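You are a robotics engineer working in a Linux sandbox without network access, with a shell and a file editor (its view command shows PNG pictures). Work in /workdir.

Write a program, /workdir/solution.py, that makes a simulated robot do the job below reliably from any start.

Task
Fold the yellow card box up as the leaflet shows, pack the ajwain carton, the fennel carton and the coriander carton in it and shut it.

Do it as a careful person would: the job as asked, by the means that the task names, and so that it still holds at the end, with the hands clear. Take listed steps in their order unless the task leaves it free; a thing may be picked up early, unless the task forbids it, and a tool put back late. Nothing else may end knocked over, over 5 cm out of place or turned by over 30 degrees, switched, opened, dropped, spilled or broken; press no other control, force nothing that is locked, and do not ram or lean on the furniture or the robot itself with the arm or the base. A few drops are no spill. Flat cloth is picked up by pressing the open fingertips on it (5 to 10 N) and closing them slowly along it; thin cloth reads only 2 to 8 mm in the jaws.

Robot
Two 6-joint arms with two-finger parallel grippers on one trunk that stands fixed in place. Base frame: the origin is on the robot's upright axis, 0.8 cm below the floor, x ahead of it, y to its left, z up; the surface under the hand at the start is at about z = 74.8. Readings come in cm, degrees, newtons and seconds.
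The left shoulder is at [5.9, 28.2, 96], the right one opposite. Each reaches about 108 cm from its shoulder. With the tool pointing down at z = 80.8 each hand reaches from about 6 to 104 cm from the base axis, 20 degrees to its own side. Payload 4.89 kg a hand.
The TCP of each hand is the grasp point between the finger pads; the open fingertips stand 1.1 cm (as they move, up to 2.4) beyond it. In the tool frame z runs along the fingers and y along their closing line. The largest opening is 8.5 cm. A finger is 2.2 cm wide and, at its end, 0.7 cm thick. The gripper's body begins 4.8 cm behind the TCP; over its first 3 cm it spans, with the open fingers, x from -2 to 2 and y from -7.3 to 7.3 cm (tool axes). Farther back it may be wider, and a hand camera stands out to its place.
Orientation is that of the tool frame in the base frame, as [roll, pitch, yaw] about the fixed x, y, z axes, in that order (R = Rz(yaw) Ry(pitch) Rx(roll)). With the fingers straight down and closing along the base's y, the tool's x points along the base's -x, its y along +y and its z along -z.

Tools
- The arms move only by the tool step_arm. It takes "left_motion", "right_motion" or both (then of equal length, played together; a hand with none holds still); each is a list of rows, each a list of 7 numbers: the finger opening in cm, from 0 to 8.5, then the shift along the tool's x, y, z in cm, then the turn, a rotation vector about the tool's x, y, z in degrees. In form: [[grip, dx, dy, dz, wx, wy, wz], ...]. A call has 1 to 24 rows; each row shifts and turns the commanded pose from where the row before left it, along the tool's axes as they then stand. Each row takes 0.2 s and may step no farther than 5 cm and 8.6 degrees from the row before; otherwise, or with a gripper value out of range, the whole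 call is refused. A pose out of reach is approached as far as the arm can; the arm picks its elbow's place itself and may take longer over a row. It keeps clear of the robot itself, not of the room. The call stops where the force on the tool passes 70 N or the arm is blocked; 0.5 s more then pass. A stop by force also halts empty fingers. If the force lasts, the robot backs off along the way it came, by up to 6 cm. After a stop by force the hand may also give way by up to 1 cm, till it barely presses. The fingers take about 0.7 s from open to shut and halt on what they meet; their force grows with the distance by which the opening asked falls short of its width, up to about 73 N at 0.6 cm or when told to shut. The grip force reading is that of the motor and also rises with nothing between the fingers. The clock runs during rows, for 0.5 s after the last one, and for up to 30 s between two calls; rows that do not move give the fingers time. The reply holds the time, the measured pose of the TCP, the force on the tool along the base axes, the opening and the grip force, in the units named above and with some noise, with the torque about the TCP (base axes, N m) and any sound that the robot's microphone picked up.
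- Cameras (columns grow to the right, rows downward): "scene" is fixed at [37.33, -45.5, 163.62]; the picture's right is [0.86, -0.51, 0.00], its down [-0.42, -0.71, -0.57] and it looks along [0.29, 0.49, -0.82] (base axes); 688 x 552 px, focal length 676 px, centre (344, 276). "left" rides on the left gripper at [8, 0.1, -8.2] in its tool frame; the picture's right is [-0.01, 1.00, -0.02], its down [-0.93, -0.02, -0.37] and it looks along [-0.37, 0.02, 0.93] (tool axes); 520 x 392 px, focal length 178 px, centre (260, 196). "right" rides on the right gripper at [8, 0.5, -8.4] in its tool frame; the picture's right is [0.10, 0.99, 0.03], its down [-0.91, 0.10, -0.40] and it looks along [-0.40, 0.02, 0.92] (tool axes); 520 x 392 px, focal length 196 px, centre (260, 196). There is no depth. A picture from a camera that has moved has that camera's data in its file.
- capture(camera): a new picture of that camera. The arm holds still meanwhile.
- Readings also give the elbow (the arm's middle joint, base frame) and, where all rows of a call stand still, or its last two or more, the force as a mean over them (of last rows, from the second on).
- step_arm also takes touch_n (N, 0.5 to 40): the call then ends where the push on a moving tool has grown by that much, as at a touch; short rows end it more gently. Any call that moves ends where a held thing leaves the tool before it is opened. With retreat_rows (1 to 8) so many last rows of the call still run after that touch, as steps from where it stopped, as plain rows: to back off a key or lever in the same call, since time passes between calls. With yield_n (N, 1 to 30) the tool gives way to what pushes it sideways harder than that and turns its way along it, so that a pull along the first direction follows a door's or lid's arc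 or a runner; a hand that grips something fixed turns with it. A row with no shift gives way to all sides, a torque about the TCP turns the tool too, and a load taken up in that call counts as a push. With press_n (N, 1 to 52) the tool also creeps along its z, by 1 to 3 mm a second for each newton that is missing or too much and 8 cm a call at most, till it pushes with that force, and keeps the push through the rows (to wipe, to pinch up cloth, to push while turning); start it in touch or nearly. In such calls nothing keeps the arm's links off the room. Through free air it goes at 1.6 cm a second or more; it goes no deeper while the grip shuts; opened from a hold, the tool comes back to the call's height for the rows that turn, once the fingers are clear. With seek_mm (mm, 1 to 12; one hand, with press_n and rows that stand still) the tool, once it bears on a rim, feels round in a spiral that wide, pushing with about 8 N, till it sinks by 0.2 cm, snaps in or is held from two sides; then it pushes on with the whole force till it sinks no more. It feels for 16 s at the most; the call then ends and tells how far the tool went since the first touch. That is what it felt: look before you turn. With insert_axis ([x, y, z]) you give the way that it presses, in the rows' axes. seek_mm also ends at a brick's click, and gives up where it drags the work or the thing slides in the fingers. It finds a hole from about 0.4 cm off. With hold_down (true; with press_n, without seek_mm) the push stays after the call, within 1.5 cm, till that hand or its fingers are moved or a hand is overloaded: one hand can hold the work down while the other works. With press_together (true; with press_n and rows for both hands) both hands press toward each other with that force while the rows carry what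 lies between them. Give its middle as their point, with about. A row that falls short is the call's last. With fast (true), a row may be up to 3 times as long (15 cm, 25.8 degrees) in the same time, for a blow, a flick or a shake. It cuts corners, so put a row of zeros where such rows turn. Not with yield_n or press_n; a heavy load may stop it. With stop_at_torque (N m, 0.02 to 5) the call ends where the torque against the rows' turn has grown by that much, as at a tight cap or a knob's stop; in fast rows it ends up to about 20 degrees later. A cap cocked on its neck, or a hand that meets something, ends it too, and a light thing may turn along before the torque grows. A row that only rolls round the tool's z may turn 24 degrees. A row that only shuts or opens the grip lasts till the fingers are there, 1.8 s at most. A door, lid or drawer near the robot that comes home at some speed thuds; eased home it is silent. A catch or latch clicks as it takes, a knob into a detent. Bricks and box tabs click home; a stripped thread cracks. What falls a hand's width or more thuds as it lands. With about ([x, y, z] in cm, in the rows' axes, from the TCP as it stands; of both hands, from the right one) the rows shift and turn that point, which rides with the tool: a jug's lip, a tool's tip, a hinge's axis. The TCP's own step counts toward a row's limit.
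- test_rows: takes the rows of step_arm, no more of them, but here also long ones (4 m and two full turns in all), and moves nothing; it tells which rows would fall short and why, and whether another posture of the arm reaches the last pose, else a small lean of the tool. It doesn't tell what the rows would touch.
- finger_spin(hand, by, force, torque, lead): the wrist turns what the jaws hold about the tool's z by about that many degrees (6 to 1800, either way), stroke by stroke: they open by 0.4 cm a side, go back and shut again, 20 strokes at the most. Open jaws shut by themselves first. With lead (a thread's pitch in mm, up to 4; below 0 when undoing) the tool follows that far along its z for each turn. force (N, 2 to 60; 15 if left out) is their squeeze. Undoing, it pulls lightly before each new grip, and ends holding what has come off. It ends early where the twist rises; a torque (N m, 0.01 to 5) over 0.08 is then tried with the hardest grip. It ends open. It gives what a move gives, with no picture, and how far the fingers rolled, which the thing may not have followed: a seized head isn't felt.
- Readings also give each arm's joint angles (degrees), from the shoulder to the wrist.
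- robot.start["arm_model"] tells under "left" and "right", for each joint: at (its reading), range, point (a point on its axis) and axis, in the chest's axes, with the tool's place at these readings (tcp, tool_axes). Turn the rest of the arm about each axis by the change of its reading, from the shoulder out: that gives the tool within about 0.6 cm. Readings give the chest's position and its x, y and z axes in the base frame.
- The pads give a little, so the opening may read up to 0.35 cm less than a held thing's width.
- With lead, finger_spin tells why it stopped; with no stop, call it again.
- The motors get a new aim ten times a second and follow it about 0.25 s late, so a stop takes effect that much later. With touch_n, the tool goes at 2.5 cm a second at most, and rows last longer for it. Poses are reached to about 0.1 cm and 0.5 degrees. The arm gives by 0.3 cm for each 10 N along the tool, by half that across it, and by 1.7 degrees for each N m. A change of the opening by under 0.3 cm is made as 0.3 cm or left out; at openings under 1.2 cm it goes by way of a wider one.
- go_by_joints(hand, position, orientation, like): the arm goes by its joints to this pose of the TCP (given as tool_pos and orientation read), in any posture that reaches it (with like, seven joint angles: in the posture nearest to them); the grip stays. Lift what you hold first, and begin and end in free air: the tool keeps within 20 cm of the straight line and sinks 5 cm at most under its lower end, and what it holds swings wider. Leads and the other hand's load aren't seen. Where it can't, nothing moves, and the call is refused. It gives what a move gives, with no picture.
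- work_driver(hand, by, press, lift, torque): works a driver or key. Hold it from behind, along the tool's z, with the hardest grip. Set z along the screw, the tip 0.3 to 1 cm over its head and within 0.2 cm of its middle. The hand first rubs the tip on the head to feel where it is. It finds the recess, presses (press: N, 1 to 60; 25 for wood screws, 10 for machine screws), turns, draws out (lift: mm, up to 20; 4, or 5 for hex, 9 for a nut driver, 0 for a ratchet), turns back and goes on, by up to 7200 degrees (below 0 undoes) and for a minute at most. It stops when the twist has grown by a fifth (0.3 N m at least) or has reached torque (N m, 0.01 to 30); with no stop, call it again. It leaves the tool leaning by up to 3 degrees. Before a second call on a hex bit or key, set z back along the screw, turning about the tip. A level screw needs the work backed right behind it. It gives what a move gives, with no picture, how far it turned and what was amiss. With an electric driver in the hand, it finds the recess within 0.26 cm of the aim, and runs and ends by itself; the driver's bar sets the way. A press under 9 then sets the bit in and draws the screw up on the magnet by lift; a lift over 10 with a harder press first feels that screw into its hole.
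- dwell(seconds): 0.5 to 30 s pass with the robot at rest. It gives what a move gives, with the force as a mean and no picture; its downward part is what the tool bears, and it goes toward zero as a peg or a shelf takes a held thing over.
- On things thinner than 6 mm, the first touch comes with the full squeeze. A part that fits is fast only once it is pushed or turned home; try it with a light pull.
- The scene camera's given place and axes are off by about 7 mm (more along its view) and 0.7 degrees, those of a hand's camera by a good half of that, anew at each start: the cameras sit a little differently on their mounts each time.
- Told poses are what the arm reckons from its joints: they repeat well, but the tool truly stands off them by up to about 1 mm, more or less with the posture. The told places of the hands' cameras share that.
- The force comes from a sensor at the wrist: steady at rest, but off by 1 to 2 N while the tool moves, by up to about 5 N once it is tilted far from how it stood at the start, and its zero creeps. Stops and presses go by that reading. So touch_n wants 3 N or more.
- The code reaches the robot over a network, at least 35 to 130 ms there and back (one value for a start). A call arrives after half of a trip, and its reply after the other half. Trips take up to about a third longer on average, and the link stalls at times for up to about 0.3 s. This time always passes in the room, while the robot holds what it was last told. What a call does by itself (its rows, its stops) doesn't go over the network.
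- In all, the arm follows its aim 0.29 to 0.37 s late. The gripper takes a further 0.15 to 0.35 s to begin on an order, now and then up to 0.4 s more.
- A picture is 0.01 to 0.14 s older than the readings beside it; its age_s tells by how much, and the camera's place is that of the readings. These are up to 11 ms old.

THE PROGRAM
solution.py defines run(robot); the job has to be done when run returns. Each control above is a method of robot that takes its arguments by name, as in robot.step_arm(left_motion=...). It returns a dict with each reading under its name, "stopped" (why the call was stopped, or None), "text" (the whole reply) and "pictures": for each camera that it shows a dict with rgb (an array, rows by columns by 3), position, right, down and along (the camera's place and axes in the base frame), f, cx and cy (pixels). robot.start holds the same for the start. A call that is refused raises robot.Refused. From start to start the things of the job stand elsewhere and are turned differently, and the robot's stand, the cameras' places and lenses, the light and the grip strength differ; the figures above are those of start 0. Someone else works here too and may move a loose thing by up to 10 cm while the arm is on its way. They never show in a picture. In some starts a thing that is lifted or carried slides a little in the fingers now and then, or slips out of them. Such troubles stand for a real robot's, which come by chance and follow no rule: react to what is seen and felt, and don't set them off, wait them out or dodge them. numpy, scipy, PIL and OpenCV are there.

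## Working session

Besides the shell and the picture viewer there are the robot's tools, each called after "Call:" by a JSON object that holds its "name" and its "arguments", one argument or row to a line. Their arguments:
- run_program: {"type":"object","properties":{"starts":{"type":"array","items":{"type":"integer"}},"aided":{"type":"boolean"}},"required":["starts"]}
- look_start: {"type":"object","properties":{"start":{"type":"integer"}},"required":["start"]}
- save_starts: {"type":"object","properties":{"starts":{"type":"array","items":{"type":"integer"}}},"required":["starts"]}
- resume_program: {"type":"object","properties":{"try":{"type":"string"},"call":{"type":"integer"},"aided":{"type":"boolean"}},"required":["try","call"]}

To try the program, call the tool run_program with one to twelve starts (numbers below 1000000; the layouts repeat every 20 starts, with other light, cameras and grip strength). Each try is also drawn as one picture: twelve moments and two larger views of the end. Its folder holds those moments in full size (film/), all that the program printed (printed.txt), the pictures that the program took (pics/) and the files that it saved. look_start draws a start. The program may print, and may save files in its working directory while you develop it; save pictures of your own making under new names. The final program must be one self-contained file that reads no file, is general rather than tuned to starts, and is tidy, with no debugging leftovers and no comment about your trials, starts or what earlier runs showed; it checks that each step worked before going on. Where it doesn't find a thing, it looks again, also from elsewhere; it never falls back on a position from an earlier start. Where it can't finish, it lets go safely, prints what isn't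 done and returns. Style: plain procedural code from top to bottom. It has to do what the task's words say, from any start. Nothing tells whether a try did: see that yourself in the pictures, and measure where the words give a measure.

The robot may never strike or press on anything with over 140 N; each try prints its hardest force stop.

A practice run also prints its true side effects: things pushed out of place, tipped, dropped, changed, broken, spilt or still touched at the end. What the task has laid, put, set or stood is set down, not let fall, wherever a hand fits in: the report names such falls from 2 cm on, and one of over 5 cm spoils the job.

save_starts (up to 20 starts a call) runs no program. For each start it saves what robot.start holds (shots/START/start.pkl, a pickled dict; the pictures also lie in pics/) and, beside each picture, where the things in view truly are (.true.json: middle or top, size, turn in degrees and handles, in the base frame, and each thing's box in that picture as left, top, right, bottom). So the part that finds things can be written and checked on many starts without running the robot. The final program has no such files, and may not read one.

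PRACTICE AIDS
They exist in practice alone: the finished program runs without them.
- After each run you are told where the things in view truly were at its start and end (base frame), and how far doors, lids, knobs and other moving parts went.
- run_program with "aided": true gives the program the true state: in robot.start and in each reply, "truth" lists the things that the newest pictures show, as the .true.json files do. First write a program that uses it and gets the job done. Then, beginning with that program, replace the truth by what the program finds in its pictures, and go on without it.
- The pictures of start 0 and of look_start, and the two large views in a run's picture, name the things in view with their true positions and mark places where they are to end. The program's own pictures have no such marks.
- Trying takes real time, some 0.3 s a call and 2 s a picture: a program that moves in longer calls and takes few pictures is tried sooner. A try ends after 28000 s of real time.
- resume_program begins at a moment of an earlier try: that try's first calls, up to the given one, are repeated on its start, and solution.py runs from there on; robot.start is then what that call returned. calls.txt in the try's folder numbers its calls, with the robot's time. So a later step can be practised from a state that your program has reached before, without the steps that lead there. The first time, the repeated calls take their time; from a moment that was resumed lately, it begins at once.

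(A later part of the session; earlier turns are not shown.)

```bash
cd /workdir && cat dev/v.py
```

```text
# The blank, lying flat in its own frame: x across, y from the front wall to the lid.
# Each panel has its parent and its outline; the first two corners are the ends of its crease.
CARD = 0.3
PANELS = {
    "base": (None, [(9.15, -8.65), (9.15, 8.65), (-9.15, 8.65), (-9.15, -8.65)]),
    "front wall": ("base", [(9.15, -8.65), (-9.15, -8.65), (-9.15, -13.45), (9.15, -13.45)]),
    "wall top": ("front wall", [(9.15, -13.45), (-9.15, -13.45), (-9.15, -14.15), (9.15, -14.15)]),
    "inner wall": ("wall top", [(8.85, -14.15), (-8.85, -14.15), (-8.62, -18.75), (-6.9, -18.75), (-6.7, -19.05), (-3.5, -19.05),
                                (-3.3, -18.75), (3.3, -18.75), (3.5, -19.05), (6.7, -19.05), (6.9, -18.75), (8.62, -18.75)]),
    "back wall": ("base", [(-9.15, 8.65), (9.15, 8.65), (9.15, 13.45), (-9.15, 13.45)]),
    "lid": ("back wall", [(-8.7, 13.45), (8.7, 13.45), (8.7, 29.78), (-8.7, 29.78)]),
    "flap": ("lid", [(-8.17, 29.78), (8.17, 29.78), (7.03, 33.71), (-7.03, 33.71)]),
    "far side": ("base", [(9.15, 8.32), (9.15, -8.32), (13.95, -8.32), (13.95, 8.32)]),
    "far front ear": ("far side", [(13.77, -8.32), (9.5, -8.32), (9.5, -14.3), (12.8, -14.3), (13.77, -12.3)]),
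    "far back ear": ("far side", [(9.5, 8.32), (13.77, 8.32), (13.77, 11.9), (12.8, 13.87), (9.5, 13.87)]),
    "far wing": ("lid", [(8.7, 29.12), (8.7, 13.89), (9.55, 14.2), (10.2, 14.75), (11.25, 15.92), (12.64, 18.45), (12.64, 27.47)]),
}
for name, (parent, outline) in list(PANELS.items()):
    if name.startswith("far"):
        PANELS[name.replace("far", "near")] = (parent.replace("far", "near"), [(-x, y) for x, y in outline[1::-1] + outline[:1:-1]])
CREASES = list(PANELS)[1:]
# Each thing stands out from the table by one colour channel against another.
CHANNELS = {"box": (1, 2), "ajwain": (2, 1), "fennel": (1, 0), "coriander": (0, 1)}
CARTONS = list(CHANNELS)[1:]
MOUNT = {(hand, k): spread for hand in HANDS for k, spread in enumerate((0.4, 0.4, 0.6, 0.5, 0.5, 0.5))}
CELL = 0.5
GRID = np.stack(np.meshgrid(np.arange(20, 115, CELL), np.arange(-75, 85, CELL), indexing="ij"), -1)


def view(name, picture):
    """A hand camera's picture, made ready for measuring."""
    rgb = cv2.GaussianBlur(np.asarray(picture["rgb"], np.float32), (0, 0), 0.7)
    return dict(name=name, rgb=rgb, position=vec(*picture["position"]), f=picture["f"], centre=vec(picture["cx"], picture["cy"]),
                axes=np.column_stack([picture["right"], picture["down"], picture["along"]]),
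                hands=np.vstack([hand_spheres((*measured(h), opening(h))) for h in HANDS]))


def hidden(shot, points):
    """Which of the points lie behind a hand in the picture."""
    rays, centres = points - shot["position"], shot["hands"][:, :3] - shot["position"]
    far = np.linalg.norm(rays, axis=-1, keepdims=True)
    ahead = rays / far @ centres.T
    tangent = (centres ** 2).sum(1) - shot["hands"][:, 3] ** 2
    return ((tangent > 0) & (ahead > 0) & (ahead < far) & (ahead ** 2 > tangent)).any(-1)


def shade(shot, thing):
    """How much each pixel has the thing's colour; the white print on a carton is filled in."""
    if thing not in shot:
        more, less = (shot["rgb"][..., k] for k in CHANNELS[thing])
        shot[thing] = (more - less) / 100
        if thing != "box":
            size = int(np.clip(2 * shot["f"] / (shot["position"][2] - S["box"]["z"]), 5, 30)) * 2 + 1
            patch = cv2.getStructuringElement(cv2.MORPH_ELLIPSE, (size, size))
            shot[thing] = cv2.morphologyEx(2 * (more - less) / (more + less + 60), cv2.MORPH_CLOSE, patch)
    return shot[thing]


def camera(shot, state):
    off = vec(*(state.get((shot["name"], k), S["mount"].get((shot["name"], k), 0)) for k in range(6)))
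    return shot["position"] + shot["axes"] @ off[:3], shot["axes"] @ rot(off[3:])


def project(shot, points, state={}):
    eye, axes = camera(shot, state)
    p = (points - eye) @ axes
    return shot["centre"] + shot["f"] * p[..., :2] / np.maximum(p[..., 2:], 0.5)


def sample(image, pixels):
    """The picture's values at a table of pixels; NaN outside it."""
    pixels = pixels.astype(np.float32)
    values = cv2.remap(image, pixels[..., 0], pixels[..., 1], cv2.INTER_LINEAR)
    values[((pixels < 1) | (pixels > vec(*image.shape[1::-1]) - 2)).any(-1)] = np.nan
    return values


def panels(state):
    """The middle plane of each panel in the box frame: its corners and the normal of its inner face."""
    placed, out = {None: (np.eye(3), UP * CARD / 2)}, {}
    for name, (parent, outline) in PANELS.items():
        corners = np.c_[outline, np.zeros(len(outline))]
        turn, shift = placed[parent]
        if parent and state[name]:
            fold = rot(np.sign(corners[1] - corners[0]) * state[name])
            turn, shift = turn @ fold, shift + turn @ (corners[0] - fold @ corners[0])
        placed[name] = turn, shift
        out[name] = corners @ turn.T + shift, turn[:, 2]
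    return out


def faces(state, eye):
    """The thing's faces that are turned to the eye, in the base frame."""
    origin, axes = vec(state["x"], state["y"], state["z"]), rot(UP * state["yaw"])
    eye = (eye - origin) @ axes
    if state["thing"] == "box":
        out = [corners + normal * np.sign((eye - corners[0]) @ normal) * CARD / 2 for corners, normal in panels(state).values()]
    else:
        half = vec(state["length"], state["width"], state["height"]) / 2
        square = vec([1, -1, -1], [1, 1, -1], [1, 1, 1], [1, -1, 1])
        out = [np.roll(square, k, 1) * half * np.sign(eye) + UP * half[2] for k in range(3)]
    return [origin + face @ axes.T for face in out]


def face_at(shot, state, outlines, pixels):
    """Which of the faces shows at each pixel; -1 for none."""
    eye, axes = camera(shot, state)
    rays = np.c_[(pixels - shot["centre"]) / shot["f"], np.ones(len(pixels))] @ axes.T
    nearest, depth = np.full(len(pixels), -1), np.full(len(pixels), np.inf)
    for k, face in enumerate(outlines):
        u = face[1] - face[0]
        normal = np.cross(u, face[2] - face[1])
        plane = np.c_[u, np.cross(normal, u)]
        far = (face[0] - eye) @ normal / (rays @ normal + 1e-12)
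        a = (face - eye) @ plane - (rays * far[:, None] @ plane)[:, None]
        b = np.roll(a, 1, 1)
        crossings = ((a[..., 1] > 0) != (b[..., 1] > 0)) & ((a[..., 0] * b[..., 1] > a[..., 1] * b[..., 0]) == (b[..., 1] > a[..., 1]))
        hit = (crossings.sum(1) % 2 == 1) & (far > 0) & (far < depth)
        nearest[hit], depth[hit] = k, far[hit]
    return nearest


def edge_points(shot, state):
    """Points on the edges that should show in a picture, as weights on the faces' corners, with their outward normals there."""
    outlines = faces(state, shot["position"])
    corners = np.vstack(outlines)
    rows, first = [], 0
    for k, face in enumerate(outlines):
        for i, length in enumerate(np.linalg.norm(np.roll(face, -1, 0) - face, axis=1)):
            n = int(length / 0.6)
            rows += [(k, first + i, first + (i + 1) % len(face), k > 0 and i > 0, (t + 0.5) / n) for t in range(n)]
        first += len(face)
    rows = np.array(rows)
    face, start, end, cut = rows[:, :4].T.astype(int)
    weights = np.eye(first)[start] * (1 - rows[:, 4:]) + np.eye(first)[end] * rows[:, 4:]
    pixels = project(shot, weights @ corners, state)
    along = project(shot, weights @ corners + 0.01 * (corners[end] - corners[start]), state) - pixels
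    normals = along[:, ::-1] * (1, -1) / (np.linalg.norm(along, axis=1, keepdims=True) + 1e-9)
    one, other = face_at(shot, state, outlines, np.vstack([pixels - 2.5 * normals, pixels + 2.5 * normals])).reshape(2, -1)
    normals[one != face] *= -1
    beyond = np.where(one == face, other, one)
    shows = beyond < 0
    if state["thing"] == "box":
        parents = np.array([list(PANELS).index(parent or "base") for parent, _ in PANELS.values()])
        raised = (weights @ corners)[:, 2] > state["z"] + 1.5
        shows |= (cut > 0) & raised & (parents[beyond] != face)
    shows &= ~hidden(shot, weights @ corners)
    keep = shows & ((one == face) != (other == face)) & (abs(pixels / shot["centre"] - 1) < 0.97).all(1)
    return weights[keep], pixels[keep], normals[keep], face[keep], beyond[keep] >= 0


def edge_steps(shot, thing, pixels, normals, within, reach):
    """The fall of the thing's colour across each edge point, at each whole pixel up to reach from it."""
    line = pixels[:, None] + np.arange(-reach - 1, reach + 2)[:, None] * normals[:, None]
    across = normals[:, None, ::-1] * (1.5, -1.5)
    falls = [sample(shade(shot, thing), line + k * across) for k in (-1, 0, 1)]
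    falls = np.nan_to_num([f[:, :-2] - f[:, 2:] for f in falls])
    return np.where(within[:, None], abs(falls.mean(0)), falls.mean(0)) - falls.std(0)


def find_edges(shot, state, reach):
    weights, pixels, normals, face, within = edge_points(shot, state)
    if not len(face):
        return weights, pixels, normals, np.zeros(0), np.zeros(0), face
    falls = edge_steps(shot, state["thing"], pixels, normals, within, reach + 1)
    offsets = np.arange(-reach, reach + 1)
    best = (falls[:, 1:-1] * (1 - 0.5 * (offsets / reach) ** 2)).argmax(1)
    before, peak, after = (falls[np.arange(len(best)), best + k] for k in range(3))
    off = offsets[best] + np.clip((after - before) / 2 / np.maximum(2 * peak - before - after, 1e-6), -0.5, 0.5)
    trust = np.clip(peak / 0.06 - 0.4, 0, 1) * (peak >= np.maximum(before, after))
    return weights, pixels + off[:, None] * normals, normals, trust, off, face


def fit(shots, state, spreads, reaches=(12, 6, 3, 2)):
    """Moves the given values of the state, each within about its spread, till the thing's edges lie on those in the pictures."""
    keys, spread = list(spreads), vec(*spreads.values())
    prior = vec(*(state[k] if k in state else S["mount"][k] for k in keys))
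    change = np.zeros(len(keys))

    def changed(by):
        return {**state, **dict(zip(keys, prior + by * spread))}

    def misses(by):
        moved = changed(by)
        return np.concatenate([((project(shot, weights @ np.vstack(faces(moved, shot["position"])), moved) - targets) * normals).sum(1)
                               for shot, (weights, targets, normals, *_) in zip(shots, found)])

    for reach in reaches:
        found = [find_edges(shot, changed(change), reach) for shot in shots]
        trust = np.concatenate([f[3] for f in found])
        miss = misses(change)
        slopes = np.column_stack([(misses(change + 1e-4 * unit) - miss) / 1e-4 for unit in np.eye(len(keys))])
        step = np.zeros(len(keys))
        for scale in np.geomspace(reach / 1.5, 0.25 + reach / 8, 8):
            weighted = slopes.T * trust / (1 + ((miss + slopes @ step) / scale) ** 2) ** 2 / (2 + reach)
            step = -np.linalg.solve(weighted @ slopes + np.eye(len(keys)), weighted @ miss + change)
        change += step
    return changed(change)


def agreement(shots, state, parts=None):
    """The share of the thing's edges, or of those of some panels, that the pictures show where the state has them."""
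    hits = []
    for shot in shots:
        *_, trust, off, face = find_edges(shot, state, 3)
        chosen = np.isin(face, [list(PANELS).index(p) for p in parts]) if parts else face >= 0
        hits += list((trust * (abs(off) < 1.3))[chosen])
    return sum(hits) / (len(hits) + 3)


def plan_view(shot, image, height):
    """A picture's values as seen from above, on GRID at that height; NaN where it doesn't show them."""
    points = np.dstack([GRID, np.full(GRID.shape[:2], height)])
    return np.where(hidden(shot, points), np.nan, sample(image, project(shot, points)))


def search(shots, state, count=2):
    """The likeliest places and turns of a thing anywhere on the table."""
    box = state["thing"] == "box"
    height = state["z"] + (CARD if box else state["height"])
    plans = np.array([plan_view(shot, shade(shot, state["thing"]), height) for shot in shots])
    plan = np.clip(np.nansum(plans, 0) / np.maximum(np.isfinite(plans).sum(0), 1), 0, None)
    size = 80 if box else 16
    outlines = faces({**state, "x": 0, "y": 0, "yaw": 0}, vec(1, 1, 1000))
    best = []
    for yaw in range(-180, 180 if box else 0, 6):
        inside = np.zeros((2 * size + 1, 2 * size + 1), np.float32)
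        for face in outlines:
            cv2.fillPoly(inside, [np.round((face @ rot(UP * yaw).T)[:, 1::-1] / CELL + size).astype(np.int32)], 1)
        rim = cv2.dilate(inside, cv2.getStructuringElement(cv2.MORPH_ELLIPSE, (11, 11) if box else (7, 7))) - inside
        score = cv2.filter2D(plan, -1, inside / inside.sum() - rim / rim.sum(), borderType=cv2.BORDER_REPLICATE)
        if not box:
            score[on_table(GRID @ (1, 1j)) < 0] = 0
        x, y = GRID.reshape(-1, 2)[score.argmax()]
        best.append((score.max(), {**state, "x": x, "y": y, "yaw": yaw}))
    peaks = [b for k, b in enumerate(best) if b[0] >= max(best[k - 1][0], best[(k + 1) % len(best)][0])]
    return [b[1] for b in sorted(peaks, key=lambda b: -b[0])[:count]]


def find_border(plans, centre, headings, distances, length):
    """The straight piece of line at which the wood's colour ends, as its middle and its outward direction."""
    best = -np.inf, None, None
    for out in turned(headings):
        spots = centre + out * (distances[:, None] + 1j * np.arange(-45, 46))
        cells = (np.dstack([spots.real, spots.imag]) - GRID[0, 0])[..., ::-1] / CELL
        falls = 0
        for plan in plans:
            warmth = sample(plan, cells)
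            fall = np.minimum(warmth[:-6] - warmth[6:], 1.5 * (warmth[2:-4] - warmth[4:-2]))
            falls += np.clip(np.nan_to_num(fall), -0.1, 0.15)
        score = cv2.blur(falls, (length, 1), borderType=cv2.BORDER_CONSTANT)
        if score.max() > best[0]:
            best = score.max(), spots[3:-3].flat[score.argmax()], out
    return best[1:]


def place(state):
    return complex(state["x"], state["y"])


def survey_table(shots):
    """Finds the table's front edge, its right end and the foot of the leaflet."""
    centre, turn = place(S["box"]), turned(S["box"]["yaw"])
    covered = beside_blank((GRID @ (1, 1j) - centre) / turn) < 1
    plans = []
    for shot in shots:
        red, blue = shot["rgb"][..., 0], shot["rgb"][..., 2]
        plans.append(np.where(covered, np.nan, plan_view(shot, (red - blue) / (red + blue + 60), S["box"]["z"])))
    S["front"] = find_border(plans, 60 + 5j, np.arange(155, 206), np.arange(-10, 36, CELL), 81)
    heading = np.angle(-S["front"][1], deg=True)
    S["leaflet"] = find_border(plans, centre + 7j * turn, heading + np.arange(-20, 21), np.arange(8, 55, CELL), 43)
    S["end"] = find_border(plans, 70, heading + np.arange(-92, -87), np.arange(15, 72, CELL), 51)


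def beside_blank(spots):
    """How far spots of the box frame lie outside the flat blank."""
    return np.minimum(np.maximum(abs(spots.real) - 13.95, abs(spots.imag - 7.4) - 21.7),
                      np.maximum(abs(spots.real) - 8.85, abs(spots.imag - 7.3) - 26.4))


def on_table(spots):
    """How far spots lie inside the table's edges."""
    return np.minimum(*(((middle - spots) / out).real for middle, out in (S["front"], S["end"])))


def leaflet_gap(spots, height=0.0):
    """How far points lie from the leaflet, which leans back from its foot."""
    behind = (spots - S["leaflet"][0]) / S["leaflet"][1]
    return np.maximum(height * cosd(54) - behind.real * sind(54), np.maximum(abs(behind.imag) - 21.5, height - 27))


def evidence(shots, state):
    """The edge points that the pictures bear out, less a share of those that they should."""
    found = [find_edges(shot, state, 3) for shot in shots]
    return sum((trust * np.exp(-(off / 2) ** 2) - 0.3).sum() for *_, trust, off, _ in found)


def best_fit(shots, guesses, spreads):
    return max((fit(shots, guess, spreads, (16, 10, 6, 3, 2)) for guess in guesses), key=lambda state: evidence(shots, state))


def nudged(state, shift, turn=0):
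    return {**state, "x": state["x"] + shift.real, "y": state["y"] + shift.imag, "yaw": state["yaw"] + turn}


def pictures(*hands):
    wait(0.5)
    return [view(hand, grab(hand)) for hand in hands]  # DEV
    return [view(hand, S["robot"].capture(camera=hand)["pictures"][hand]) for hand in hands]


def set_box(state):
    S["mount"].update({key: state.pop(key) for key in MOUNT if key in state})
    state["yaw"] = np.angle(turned(state["yaw"]), deg=True)
    S.update(box=state, origin=vec(state["x"], state["y"], state["z"]), axes=rot(UP * state["yaw"]))


def locate_box(shots, loose={}):
    """Brings the box's place, and the values named as loose, up to date; returns whether the pictures show it."""
    spreads = {"x": 2, "y": 2, "yaw": 6, **loose}
    before = S["box"]  # DEV
    box = fit(shots, S["box"], spreads, (10, 6, 3, 2))
    if agreement(shots, box) < 0.45:
        shifts = [0j, *(5 * turned(np.arange(0, 360, 60))), *(9 * turned(np.arange(15, 360, 30)))]
        nearby = [nudged(S["box"], shift, turn) for shift in shifts for turn in (-18, 0, 18)]
        box = best_fit(shots, [box] + search(shots, S["box"]) + nearby * int(S["box"]["near side"] > 10), spreads)
    note(shots, before, box, loose)  # DEV
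    if agreement(shots, box) < 0.3:
        return False
    set_box(box)
    return True


def locate_carton(shots, name):
    """Brings a carton's place and size up to date; returns whether the pictures show it."""
    carton = search(shots, dict(thing=name, z=S["box"]["z"], length=9.6, width=4.0, height=2.2), 1)[0]
    carton["z"] += CARD * (abs(place(carton) - place(S["box"])) < 9)
    guesses = [nudged(carton, along * turned(carton["yaw"])) for along in (-1.6, 0, 1.6)]
    spreads = dict(x=1, y=1, yaw=8, length=0.6, width=0.3, height=0.1)
    carton = best_fit(shots, guesses, spreads)
    if agreement(shots, carton) < 0.6:
        carton = best_fit(shots, [carton] + [{**guess, "width": 2.2, "height": 4.0} for guess in guesses], spreads)
    note(shots, guesses[1], carton, {})  # DEV
    if agreement(shots, carton) < 0.5:
        return False
    S["cartons"][name] = carton
    return True
```

```bash
cd /workdir && cat dev/p.py
```

```text
def lookout(hand, ahead=58, aside=38, spin=0):
    return vec(ahead, HANDS[hand] * aside, S["box"]["z"] + 32), aim(HANDS[hand] * spin), 8.5


def seek_box(loose={}):
    """Looks for the box from high up, from one place after another."""
    for ahead, aside, spin in ((58, 32, 0), (60, 24, -70), (68, 45, -30), (48, 30, 30)):
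        go({hand: [lookout(hand, ahead, aside, spin)] for hand in HANDS})
        if locate_box(pictures(*HANDS), loose):
            return
    raise RuntimeError("the box is not to be seen")


def seek_carton(name):
    for ahead, aside, spin in ((64, 12, -70), (48, 25, 0), (72, 30, 40), (62, -8, -90), (56, 40, -110)):
        go({"left": [lookout("left", 55, 55)], "right": [lookout("right", ahead, aside, spin)]})
        if locate_carton(pictures("right"), name):
            return
    raise RuntimeError(f"the {name} carton is not to be seen")


def survey():
    """Finds the blank, the table's height and edges, the leaflet and the cartons, and how the cameras sit."""
    set_box(dict(thing="box", x=65, y=10, z=74.0, yaw=0, **dict.fromkeys(CREASES, 0.0)))
    shots = [view(hand, S["robot"].start["pictures"][hand]) for hand in HANDS]
    for left, right in (((60, 40, 0), (50, 26, 0)), ((58, 28, -70), (64, 16, -70))):
        go({"left": [lookout("left", *left)], "right": [lookout("right", *right)]})
        shots += pictures(*HANDS)
    set_box(best_fit(shots, search(shots, S["box"]), dict(x=3, y=3, z=2, yaw=6)))
    if not locate_box(shots, {"z": 1, **MOUNT}):
        seek_box({"z": 2})
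    hand, other = sorted(HANDS, key=lambda h: np.linalg.norm(S["shoulder"][h] - S["origin"]))
    above = lambda z: tip_pose((0, 3, z), (-S["box"]["yaw"] - 50 * HANDS[hand], 0, 0), 4)
    go({hand: [above(12), above(2.5)], other: [lookout(other)]})
    if not go({hand: [above(-2)]}, 0.2, touch_n=4):
        raise RuntimeError("the table is not where it was seen")
    set_box({**S["box"], "z": S["box"]["z"] + tip_now(hand)[2] - CARD})
    set_box(fit(shots, S["box"], {"x": 2, "y": 2, "yaw": 6, **MOUNT}, (8, 5, 3, 2, 2)))
    go({hand: [above(15), lookout(hand)]})
    survey_table(shots)
    for name in CARTONS:
        if not locate_carton(shots[1::2], name):
            seek_carton(name)
    if not locate_box(pictures(*HANDS)):
        seek_box()


def slack(hand, pose, shift=0j, turn=1 + 0j):
    """What a pose leaves to spare of the arm's reach and of the gap to the leaflet, once it is turned and shifted on the table."""
    p, axes, _ = pose
    shoulder, along = S["shoulder"][hand], complex(*axes[:2, 2]) * turn
    wrist = shift + turn * complex(*p[:2]) - 24.2 * along - complex(*shoulder[:2])
    ahead = np.sqrt(np.maximum(abs(wrist) ** 2 - 13.4 ** 2, 1))
    heading = wrist / (ahead - 13.4j * HANDS[hand])
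    last_link = -axes[2, 2] + 1j * (along / heading).real
    stretch = abs(ahead + 1j * (p[2] - 24.2 * axes[2, 2] - shoulder[2]) - 10 * last_link / abs(last_link))
    gaps = [leaflet_gap(shift + turn * complex(x, y), z - S["box"]["z"]) - radius for x, y, z, radius in hand_spheres(pose)]
    return np.min([81 - stretch, stretch - 18] + gaps, 0)


def carton_pose(carton, way, height, grip):
    """The pose with the fingertips on either side of a carton, that high above its foot."""
    axes = aim(*way)
    return vec(carton["x"], carton["y"], carton["z"] + height) - axes[:, 2] * tip_length(carton["width"]), axes, grip


def carton_outline(carton):
    corners = np.outer((1, -1), carton["length"] * vec(-0.5, 0, 0.5) + 0.5j * carton["width"]).ravel()
    return place(carton) + turned(carton["yaw"]) * corners


def choose_grasp(carton):
    options = []
    for hand, side in HANDS.items():
        toward = turned(np.angle(complex(*S["shoulder"][hand][:2]) - place(carton), deg=True))
        for spin in np.arange((carton["yaw"] + 130) % 180 - 130, 130, 180):
            for lean in (0, 4, 8, 12):
                way = (spin, lean * toward.real, lean * toward.imag)
                spare = min(slack(hand, carton_pose(carton, way, height, carton["width"] + 1.4)) for height in (0.95, 8))
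                options.append((min(spare, 0.8) - 0.04 * lean - 0.001 * abs(spin + 40 * side) - 0.2 * side, hand, way))
    return max(options)[1:]


def make_room(hand, spots):
    """A pose for the other hand that is out of the way while this one works at those spots."""
    other = "left" if hand == "right" else "right"
    return {other: [lookout(other, 55, max(40, max(np.imag(spots) * HANDS[other]) + 38))]}


def squeeze(hand):
    return S["reply"][hand + "_finger_force"]


def pick_carton(name):
    """Takes hold of a carton, closing in small steps till it is just felt; returns whether that worked."""
    carton = S["cartons"][name]
    hand, way = choose_grasp(carton)
    hover = carton_pose(carton, way, 8, 8.5)
    high = hover[0] + UP * 10 + 0.05 * (S["shoulder"][hand] - hover[0]), *hover[1:]
    far = np.linalg.norm(hover[0] - S["pose"][hand][0]) > 12
    go({hand: [high] * int(far) + [hover], **make_room(hand, [place(carton), place(S["box"])])})
    if not locate_carton(pictures(hand), name):
        go({hand: [high]})
        seek_carton(name)
        return False
    seen = S["cartons"][name]
    twist = (seen["yaw"] - way[0] + 90) % 180 - 90
    if abs(place(seen) - place(carton)) > 2 or abs(twist) > 12:
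        return False
    at = lambda height, grip: carton_pose(seen, (way[0] + twist, *way[1:]), height, grip)
    wide = seen["width"] + 1.2
    go({hand: [at(8, wide), at(seen["height"] + 0.8, wide)]})
    shots = pictures(hand)
    log("  near", name, round(agreement(shots, fit(shots, seen, dict(x=0.3, y=0.3, z=0.2, yaw=2), (10, 6, 3))), 2))  # DEV
    if agreement(shots, fit(shots, seen, dict(x=0.3, y=0.3, z=0.2, yaw=2), (10, 6, 3))) > 0.25:
        if not go({hand: [at(0.95, wide)]}, 0.5, touch_n=4):
            flat = seen["width"] > 3
            for grip in min(seen["width"], S["felt"].get(flat, 8) + 0.04) - np.arange(0, 0.5, 0.04):
                go({hand: [at(0.95, grip + 0.45), at(0.95, grip)]})
                log(f"  grip {grip:.2f} {squeeze(hand)}")  # DEV
                if squeeze(hand) > 1.5:
                    S["felt"][flat], S["carrier"] = max(grip, S["felt"].get(flat, 0)), hand
                    return True
    go({hand: [shifted(hand, (0, 0, 0), wide), at(8, wide)]})
    return False


def move_carton(name, spot, spin, into_box=False):
    """Sets a carton down at a spot, its length along the given spin of the hand, and makes sure that it lies there."""
    for _ in range(7):
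        if not pick_carton(name):
            continue
        hand, carton = S["carrier"], S["cartons"][name]
        grip, S["events"] = S["pose"][hand][2], ""
        there = {**carton, "x": spot.real, "y": spot.imag, "z": S["box"]["z"] + CARD * into_box}
        at = lambda height, wider=0, shift=0j: carton_pose(nudged(there, shift), (spin, 0, 0), height, grip + wider)
        if not into_box:
            path = [shifted(hand, UP * 3.3), at(4.2)]
        elif abs(place(carton) - place(S["box"])) < 19 or local(vec(carton["x"], carton["y"], 0))[1] > -14:
            path = [shifted(hand, UP * 6), at(6.7)]
        else:
            path = [shifted(hand, UP * 3.3), at(4, 0, -17 * turned(spin)), at(6.7, 0, -16 * turned(spin)), at(6.7)]
        go({hand: path}, 2.5)
        log(f"  carried {squeeze(hand)}")  # DEV
        if "held thing left" not in S["events"]:
            go({hand: [at(0.95)]}, 0.5, touch_n=4)
        S["carrier"] = None
        go({hand: [shifted(hand, (0, 0, 0), grip + 0.55), at(7, 0.55), at(13, 8.5 - grip)]})
        if not locate_carton(pictures(hand), name):
            seek_carton(name)
        miss = (place(S["cartons"][name]) - spot) / turned(spin)
        if abs(miss.real) < 1.5 and abs(miss.imag) < 0.6 and abs(sind(S["cartons"][name]["yaw"] - spin)) < 0.15:
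            return
    raise RuntimeError(f"the {name} carton could not be set down in its place")


def room(needs, centre, turn):
    """What the box would leave to spare at other places: for the hands' poses, and for spots that have to be on the table."""
    poses, spots = needs
    by = turn / turned(S["box"]["yaw"])
    spare = [slack(hand, pose, centre - by * place(S["box"]), by) for hand, pose in poses]
    spare += [measure(centre + turn * spot) for spot in spots for measure in (on_table, leaflet_gap)]
    return np.min(spare + [(18 - abs(np.angle(turn, deg=True))) / 2, centre.imag + 4], 0)


def room_here(needs):
    return room(needs, place(S["box"]), turned(S["box"]["yaw"]))


def carton_room(centre, turn, names=CARTONS):
    return np.min([beside_blank((spot - centre) / turn) for name in names for spot in carton_outline(S["cartons"][name])], 0)


def best_place(needs, least_gap=-np.inf):
    """The place and turn for the box with enough to spare, at least that gap to the cartons and a short way to go."""
    x, y, yaw = (v.ravel() for v in np.mgrid[50:85:0.5, -5:30:1.0, -16:17:2.0])
    centre, turn = x + 1j * y, turned(yaw)
    way = abs(centre - place(S["box"])) + 15 * abs(turn - turned(S["box"]["yaw"]))
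    gap = carton_room(centre, turn)
    k = np.argmax(np.minimum(room(needs, centre, turn), 3) + 0.03 * np.clip(gap, -8, 5) - 0.02 * way - 100 * (gap < least_gap))
    return centre[k], turn[k]


def park_carton(name, centre, turn):
    """Puts a carton where it is clear of the blank, as that lies now and as it is to lie."""
    spots = GRID[::2, ::2].reshape(-1, 2) @ (1, 1j)
    clear = np.minimum(beside_blank((spots - centre) / turn) - 3, beside_blank((spots - place(S["box"])) / turned(S["box"]["yaw"])))
    spare = [on_table(spots) - 7, leaflet_gap(spots) - 12, clear - 7]
    spare += [abs(spots - spot) - 7.5 for other in CARTONS if other != name for spot in carton_outline(S["cartons"][other])]
    for hand in ("right", choose_grasp(S["cartons"][name])[0]):
        spare.append(23 - abs(abs(spots - complex(*S["shoulder"][hand][:2])) - 62))
    score = 10 * np.minimum(np.min(spare, 0), 0) + np.minimum(clear, 20) - 0.1 * abs(spots - centre + 30j) - 10 * (spots.imag > centre.imag)
    move_carton(name, spots[score.argmax()], np.angle(-S["front"][1], deg=True))


def push_arcs():
    """Pushes with two fingertips on an edge, which the blank follows without slipping: the spot and inward direction
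    of the edge, and the shift and turn of the box frame along the way."""
    edges = [(-19.05j, 1j), (33.71j, -1j), (12.64 + 23j, -1), (-12.64 + 23j, 1)]
    for name, side in (("far side", 1), ("near side", -1)):
        if S["box"][name] < 3:
            edges += [(complex(side * 13.92, y), -side) for y in (-8, -1, 6.5)]
    middle, gyration, travel = 7j, 17.5, np.r_[0:8:1.0, 8:29:2.0]
    rows = [(spot, inward, inward * turned(slant), spot + 1j * inward * offset - middle)
            for spot, inward in edges for slant in (-12, 0, 12) for offset in (-2.5, 0, 2.5)]
    spot, inward, way, arm = np.array(rows).T[..., None]
    angle = (np.conj(arm) * way).imag / gyration ** 2 * travel
    turn = np.exp(1j * angle)
    return spot, inward, middle + way * travel * np.exp(0.5j * angle) * np.sinc(angle / 2 / np.pi) - turn * middle, turn


def blank_room(centre, turn):
    """How far the sliding blank is from the leaflet, the cartons and from tipping off the table."""
    corners = [complex(side * x, y) for side in (1, -1) for x, y in ((8.8, -19), (13.8, -14), (14, 12), (12.7, 28), (7, 33.7))]
    foot, out = S["leaflet"]
    spare = [leaflet_gap(centre + turn * corner) for corner in corners]
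    spare += [beside_blank((foot + end * out - centre) / turn) for end in (-21.5j, 21.5j)]
    middle = centre + 6.5j * turn
    return np.min(spare + [carton_room(centre, turn), on_table(middle) - 6, 25 - ((middle - foot) / out).imag], 0)


def pusher_room(spot, across):
    """What each hand has to spare at the spots, its fingers spread along the given direction, both on the table or both beyond it."""
    fingers = np.array([spot + 4 * across, spot - 4 * across])
    inside = on_table(fingers)
    spare = [np.maximum(inside.min(0) - 1.8, -inside.max(0) - 3.5), *(leaflet_gap(fingers) - 2)]
    spare += [leaflet_gap(spot + knuckle * across, 4) - 3 for knuckle in (7, -7)]
    spare += [abs(fingers - p).min(0) - 3.5 for carton in S["cartons"].values() for p in carton_outline(carton)]
    spare += [abs(spot - blocked) - 5 for blocked in S["blocked"]] + [spot.real - 16]
    left, right = (abs(spot - complex(*S["shoulder"][hand][:2])) for hand in HANDS)
    return np.array([np.min(spare + [89.5 - own, own - 28.5, other - 36], 0) for own, other in ((left, right), (right, left))])


def plan_push(needs, goal, goal_turn):
    """The first of a short series of pushes to a place with enough room: the hand, its spots and its ways; None if there is none."""
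    spot, inward, shift, twist = push_arcs()
    start, start_turn = place(S["box"]), turned(S["box"]["yaw"])
    enough, margin = min(room(needs, goal, goal_turn), 3) - 0.8, min(blank_room(start, start_turn) - 0.1, 1)
    beam, visited = [(start, start_turn, 0, None)], []
    for depth in range(10):
        centre, turn = (np.array([node[k] for node in beam])[:, None, None] for k in (0, 1))
        centre, turn = centre + turn * shift, turn * twist
        able = pusher_room(centre + turn * (spot - 1.4 * inward), 1j * inward * turn) > min(depth, 0.7)
        able = np.logical_and.accumulate(able & (blank_room(centre, turn) > margin), -1)
        nodes = np.argwhere(able.any(0))
        centre, turn = centre[able.any(0)], turn[able.any(0)]
        cost = abs(centre - goal + 6.5j * (turn - goal_turn)) + 30 * abs(np.angle(turn / goal_turn))
        near = np.flatnonzero(cost < 25)
        spare = np.minimum(room(needs, centre[near], turn[near]), carton_room(centre[near], turn[near]) - 1.5)
        cost[near] = np.where(spare > enough, -100 - 3 * np.minimum(spare, 3.5), cost[near])
        effort = np.array([node[2] for node in beam])[nodes[:, 0]] + 0.15 * nodes[:, 2]
        cost += effort
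        cells = np.round(centre / 3) + 1000 * np.round(np.angle(turn) / 0.15)
        order = np.argsort(cost)
        order = order[~np.isin(cells[order], visited) | (cost[order] < 0)]
        chosen = order[np.sort(np.unique(cells[order], return_index=True)[1])[:100]]
        visited += list(cells[chosen])
        beam = [(centre[k], turn[k], effort[k], beam[parent][3] or (arc, step, able[:, parent, arc, step]))
                for k, (parent, arc, step) in zip(chosen, nodes[chosen])]
        if not beam:
            return None
        if cost.min() < 0:
            arc, step, hands = beam[0][3]
            turns = start_turn * twist[arc, :step + 1]
            spots = start + start_turn * shift[arc, :step + 1] + turns * (spot[arc] - 1.1 * inward[arc])
            hand = max(np.array(list(HANDS))[hands], key=lambda h: HANDS[h] * (spots.imag.mean() - 5))
            S["depth"] = depth + 1  # DEV
            S["planned"] = start + start_turn * shift[arc, step], turns[-1]  # DEV
            return str(hand), spots, turns * inward[arc]
    return None


def push_blank(hand, spots, inward):
    spins = np.degrees(np.unwrap(np.angle(inward)))
    spins -= 180 * np.round(spins.mean() / 180)
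    at = lambda spot, spin, z: (vec(spot.real, spot.imag, S["box"]["z"] + z + tip_length(7)), aim(spin), 7)
    first, last = spots[0] - 0.7 * inward[0], spots[-1] - 0.4 * inward[-1]
    home = complex(*S["shoulder"][hand][:2]) - spots
    home *= 0.18 * (1 - 55 / abs(home))
    go({hand: [at(first + home[0], spins[0], 16), at(first, spins[0], 6)], **make_room(hand, spots)})
    before = S["box"]
    if not locate_box(pictures(*HANDS)) or abs(place(S["box"]) - place(before)) + abs(S["box"]["yaw"] - before["yaw"]) / 4 < 1.5:
        go({hand: [at(first, spins[0], 1)]})
        go({hand: [at(first, spins[0], -1)]}, 0.25, touch_n=3)
        press = {"press_n": 4} if on_table(first) > 0 else {}
        go({hand: [at(spot, spin, tip_now(hand)[2]) for spot, spin in zip(spots, spins)]}, 1.5, **press)
        resync(hand)
        go({hand: [at(last, spins[-1], 0.3), at(last, spins[-1], 6), at(last + home[-1], spins[-1], 16)]})
        log("  planned", np.round(S["planned"][0], 1), round(np.angle(S["planned"][1], deg=True)), S["depth"], hand)  # DEV


def place_blank():
    """Slides the blank to where both hands can work on it, after moving cartons that lie in the way.
    The ends of a push that is cut short stay barred for later ones."""
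    for _ in range(16):
        needs = blank_needs()
        goal = best_place(needs)
        here = place(S["box"]), turned(S["box"]["yaw"])
        placed = room(needs, *here) > min(room(needs, *goal), 3) - 1.6
        log("  room", np.round(room(needs, *here), 1), np.round(room(needs, *goal), 1), goal[0], round(np.angle(goal[1], deg=True)))  # DEV
        in_way = [name for name in CARTONS if carton_room(*(here if placed else goal), [name]) < (2.5 if placed else 4.5)]
        if in_way:
            park_carton(in_way[0], *(here if placed else goal))
        elif placed:
            return
        else:
            push = plan_push(needs, *goal)
            if push:
                S["blocked"] += [push[1][0], push[1][-1]]
                push_blank(*push)
                del S["blocked"][-2:]
            else:
                park_carton(min(CARTONS, key=lambda name: carton_room(*here, [name])), *goal)
        seek_box()
    raise RuntimeError("the blank could not be brought within reach")
```

```bash
cd /workdir && ./mk && ls runs | tail -3
```

```text
055_start7
055_start9
056_start9
```

Call:
{"name": "run_program", "arguments": {
  "starts": [4,7,8,11,15,16,17,18,19,2,6,9],
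  "aided": true
}}

```text
start 4: the program ran to its end; ended at 743 s after 421 calls; force stops 0; side effects: none; picture: runs/057_start4/film.png
truly, at the start (base frame, cm): yellow card box middle [65.1, 18.0, 74.5], turned 57.0 degrees; ajwain carton middle [53.3, -6.6, 75.6], turned 34.0 degrees; yellow card box inside top [65.0, 18.1, 74.7], turned 57.0 degrees; fennel carton middle [70.8, -9.4, 75.6], turned 157.0 degrees; coriander carton middle [53.0, -27.7, 75.6], turned 162.0 degrees; yellow card box right back ear middle [62.2, 33.7, 74.5], turned to 0.0 degrees (shut 90.0, open 0.0); yellow card box right side middle [71.4, 27.7, 74.5], turned to -0.0 degrees (shut 90.0, open 0.0); yellow card box back wall middle [55.8, 24.0, 74.5], turned to -0.0 degrees (shut 90.0, open 0.0); yellow card box right lid wing middle [52.5, 38.8, 74.5], turned to 0.0 degrees (shut 90.0, open 0.0); yellow card box right front ear middle [80.8, 21.6, 74.5], turned to -0.0 degrees (shut 90.0, open 0.0); yellow card box lid middle [47.0, 29.8, 74.5], turned to -0.0 degrees (shut 90.0, open 0.0); yellow card box front wall middle [74.4, 12.0, 74.5], turned to -0.0 degrees (shut 90.0, open 0.0); yellow card box wall top middle [76.7, 10.5, 74.5], turned to -0.0 degrees (shut 90.0, open 0.0); yellow card box left back ear middle [49.6, 14.3, 74.5], turned to 0.0 degrees (shut 90.0, open 0.0); yellow card box left side middle [58.8, 8.3, 74.5], turned to 0.0 degrees (shut 90.0, open 0.0); yellow card box inner wall middle [79.0, 9.0, 74.5], turned to 0.0 degrees (shut 90.0, open 0.0)
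truly, at the end (base frame, cm): yellow card box back wall middle [60.4, 27.1, 77.0], turned to 87.5 degrees (shut 90.0, open 0.0); yellow card box lid middle [61.2, 19.1, 79.0], turned to 94.8 degrees (shut 90.0, open 0.0); yellow card box left lid wing middle [52.6, 18.0, 77.1], turned to 88.8 degrees (shut 90.0, open 0.0); yellow card box left side middle [52.2, 17.5, 77.0], turned to 90.0 degrees (shut 90.0, open 0.0); yellow card box right side middle [70.4, 19.4, 77.0], turned to 89.7 degrees (shut 90.0, open 0.0); yellow card box wall top middle [62.2, 10.1, 79.3], turned to 89.4 degrees (shut 90.0, open 0.0); yellow card box inner wall middle [62.1, 10.5, 77.0], turned to 89.8 degrees (shut 90.0, open 0.0); yellow card box front wall middle [62.2, 9.8, 77.0], turned to 89.4 degrees (shut 90.0, open 0.0)
truly, parts that move: yellow card box right back ear turns from 90 (shut) to 0 (open) degrees: 0 at the start, -1.4 to 136.6 on the way, 89.4 at the end; yellow card box right side turns from 90 (shut) to 0 (open) degrees: -0 at the start, -0 to 135 on the way, 89.7 at the end; yellow card box back wall turns from 90 (shut) to 0 (open) degrees: -0 at the start, -0 to 90.5 on the way, 87.5 at the end; yellow card box right lid wing turns from 90 (shut) to 0 (open) degrees: 0 at the start, -0.4 to 152.3 on the way, 89.1 at the end; yellow card box right front ear turns from 90 (shut) to 0 (open) degrees: -0 at the start, -1.4 to 136.5 on the way, 89.6 at the end; yellow card box lid turns from 90 (shut) to 0 (open) degrees: -0 at the start, -1.3 to 94.8 on the way, 94.8 at the end; yellow card box front wall turns from 90 (shut) to 0 (open) degrees: -0 at the start, -0 to 96.6 on the way, 89.4 at the end; yellow card box wall top turns from 90 (shut) to 0 (open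) degrees: -0 at the start, -0 to 98.5 on the way, 89.4 at the end
The box is folded, packed and shut.

start 7: the program ran to its end; ended at 601 s after 315 calls; force stops 0; side effects: none; picture: runs/057_start7/film.png
truly, at the start (base frame, cm): yellow card box middle [68.3, 8.0, 74.8], turned -17.0 degrees; ajwain carton middle [50.0, -15.7, 75.7], turned -168.0 degrees; yellow card box inside top [68.4, 8.2, 74.9], turned -17.0 degrees; fennel carton middle [57.3, -42.6, 75.7], turned -62.0 degrees; coriander carton middle [64.8, -33.4, 75.7], turned -177.0 degrees; yellow card box left side middle [57.3, 11.4, 74.8], turned to 0.0 degrees (shut 90.0, open 0.0); yellow card box left front ear middle [54.0, 0.7, 74.8], turned to -0.0 degrees (shut 90.0, open 0.0); yellow card box left back ear middle [60.5, 22.0, 74.8], turned to 0.0 degrees (shut 90.0, open 0.0); yellow card box front wall middle [65.1, -2.6, 74.8], turned to -0.0 degrees (shut 90.0, open 0.0); yellow card box back wall middle [71.6, 18.6, 74.8], turned to -0.0 degrees (shut 90.0, open 0.0); yellow card box wall top middle [64.3, -5.2, 74.8], turned to -0.0 degrees (shut 90.0, open 0.0); yellow card box inner wall middle [63.5, -7.8, 74.8], turned to 0.0 degrees (shut 90.0, open 0.0); yellow card box left lid wing middle [64.7, 32.1, 74.8], turned to 0.0 degrees (shut 90.0, open 0.0); yellow card box right side middle [79.4, 4.6, 74.8], turned to 0.0 degrees (shut 90.0, open 0.0); yellow card box lid middle [74.7, 28.7, 74.8], turned to 0.0 degrees (shut 90.0, open 0.0); yellow card box right front ear middle [76.1, -6.1, 74.8], turned to -0.0 degrees (shut 90.0, open 0.0)
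truly, at the end (base frame, cm): yellow card box inside top [63.1, 10.8, 74.9], turned 0.0 degrees; yellow card box back wall middle [63.1, 19.4, 77.2], turned to 87.9 degrees (shut 90.0, open 0.0); yellow card box lid middle [63.1, 11.3, 79.7], turned to 91.1 degrees (shut 90.0, open 0.0); yellow card box left lid wing middle [54.3, 11.0, 77.8], turned to 88.0 degrees (shut 90.0, open 0.0); yellow card box left side middle [53.9, 10.7, 77.2], turned to 89.2 degrees (shut 90.0, open 0.0); yellow card box right side middle [72.3, 10.6, 77.2], turned to 89.1 degrees (shut 90.0, open 0.0)
truly, parts that move: yellow card box left side turns from 90 (shut) to 0 (open) degrees: 0 at the start, 0 to 136 on the way, 89.2 at the end; yellow card box left front ear turns from 90 (shut) to 0 (open) degrees: -0 at the start, -3.2 to 135.6 on the way, 89.6 at the end; yellow card box left back ear turns from 90 (shut) to 0 (open) degrees: 0 at the start, -3.1 to 138.3 on the way, 89.4 at the end; yellow card box front wall turns from 90 (shut) to 0 (open) degrees: -0 at the start, -0 to 98.2 on the way, 89.4 at the end; yellow card box back wall turns from 90 (shut) to 0 (open) degrees: -0 at the start, -0 to 90.5 on the way, 87.9 at the end; yellow card box wall top turns from 90 (shut) to 0 (open) degrees: -0 at the start, -0 to 98.7 on the way, 89.2 at the end; yellow card box inner wall turns from 90 (shut) to 0 (open) degrees: 0 at the start, -1.5 to 110 on the way, 89.9 at the end; yellow card box left lid wing turns from 90 (shut) to 0 (open) degrees: 0 at the start, -0.2 to 148.8 on the way, 88 at the end
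The box is folded, packed and shut.

start 8: the program ran to its end; ended at 636 s after 355 calls; force stops 0; side effects: none; picture: runs/057_start8/film.png
truly, at the start (base frame, cm): yellow card box middle [57.6, 18.3, 73.7], turned 58.0 degrees; ajwain carton middle [72.4, -4.1, 74.8], turned 128.0 degrees; yellow card box inside top [57.5, 18.4, 73.9], turned 58.0 degrees; fennel carton middle [55.9, -20.1, 74.8], turned -97.0 degrees; coriander carton middle [58.6, -6.3, 74.8], turned -120.0 degrees; yellow card box left front ear middle [61.1, 2.6, 73.7], turned to -0.0 degrees (shut 90.0, open 0.0); yellow card box right side middle [63.7, 28.1, 73.7], turned to 0.0 degrees (shut 90.0, open 0.0); leaflet middle [93.5, 34.9, 86.8], turned -89.0 degrees; yellow card box right back ear middle [54.3, 33.9, 73.7], turned to 0.0 degrees (shut 90.0, open 0.0); yellow card box left side middle [51.6, 8.4, 73.7], turned to 0.0 degrees (shut 90.0, open 0.0); yellow card box right front ear middle [73.3, 22.2, 73.7], turned to -0.0 degrees (shut 90.0, open 0.0); yellow card box right lid wing middle [44.5, 38.8, 73.7], turned to 0.0 degrees (shut 90.0, open 0.0); yellow card box back wall middle [48.2, 24.1, 73.7], turned to -0.0 degrees (shut 90.0, open 0.0); yellow card box inner wall middle [71.7, 9.6, 73.7], turned to -0.0 degrees (shut 90.0, open 0.0); yellow card box wall top middle [69.4, 11.0, 73.7], turned to -0.0 degrees (shut 90.0, open 0.0); yellow card box front wall middle [67.1, 12.5, 73.7], turned to -0.0 degrees (shut 90.0, open 0.0)
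truly, at the end (base frame, cm): yellow card box back wall middle [56.4, 32.6, 76.1], turned to 87.4 degrees (shut 90.0, open 0.0); yellow card box lid middle [57.2, 24.5, 78.3], turned to 93.8 degrees (shut 90.0, open 0.0); yellow card box right side middle [66.4, 24.8, 76.1], turned to 90.0 degrees (shut 90.0, open 0.0); yellow card box left lid wing middle [48.6, 23.4, 76.5], turned to 89.0 degrees (shut 90.0, open 0.0); yellow card box left side middle [48.2, 22.9, 76.1], turned to 89.8 degrees (shut 90.0, open 0.0); yellow card box wall top middle [58.2, 15.5, 78.5], turned to 87.9 degrees (shut 90.0, open 0.0); yellow card box inner wall middle [58.1, 15.9, 76.2], turned to 91.2 degrees (shut 90.0, open 0.0); yellow card box front wall middle [58.2, 15.2, 76.1], turned to 89.4 degrees (shut 90.0, open 0.0); leaflet middle [93.5, 34.9, 86.8], turned -89.0 degrees
truly, parts that move: yellow card box left front ear turns from 90 (shut) to 0 (open) degrees: -0 at the start, -1.9 to 137 on the way, 89.6 at the end; yellow card box right side turns from 90 (shut) to 0 (open) degrees: 0 at the start, 0 to 135.4 on the way, 90 at the end; yellow card box right back ear turns from 90 (shut) to 0 (open) degrees: 0 at the start, -2 to 137 on the way, 89.4 at the end; yellow card box left side turns from 90 (shut) to 0 (open) degrees: 0 at the start, 0 to 135.3 on the way, 89.8 at the end; yellow card box right front ear turns from 90 (shut) to 0 (open) degrees: -0 at the start, -2.1 to 135.8 on the way, 89.6 at the end; yellow card box right lid wing turns from 90 (shut) to 0 (open) degrees: 0 at the start, -0.3 to 151.9 on the way, 89 at the end; yellow card box back wall turns from 90 (shut) to 0 (open) degrees: -0 at the start, -0 to 90.5 on the way, 87.4 at the end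; yellow card box inner wall turns from 90 (shut) to 0 (open) degrees: -0 at the start, -0 to 108.5 on the way, 91.2 at the end
The box is folded, packed and shut.

start 11: the program ran to its end; ended at 794 s after 459 calls; force stops 1, the hardest at 70 N; side effects: none; picture: runs/057_start11/film.png
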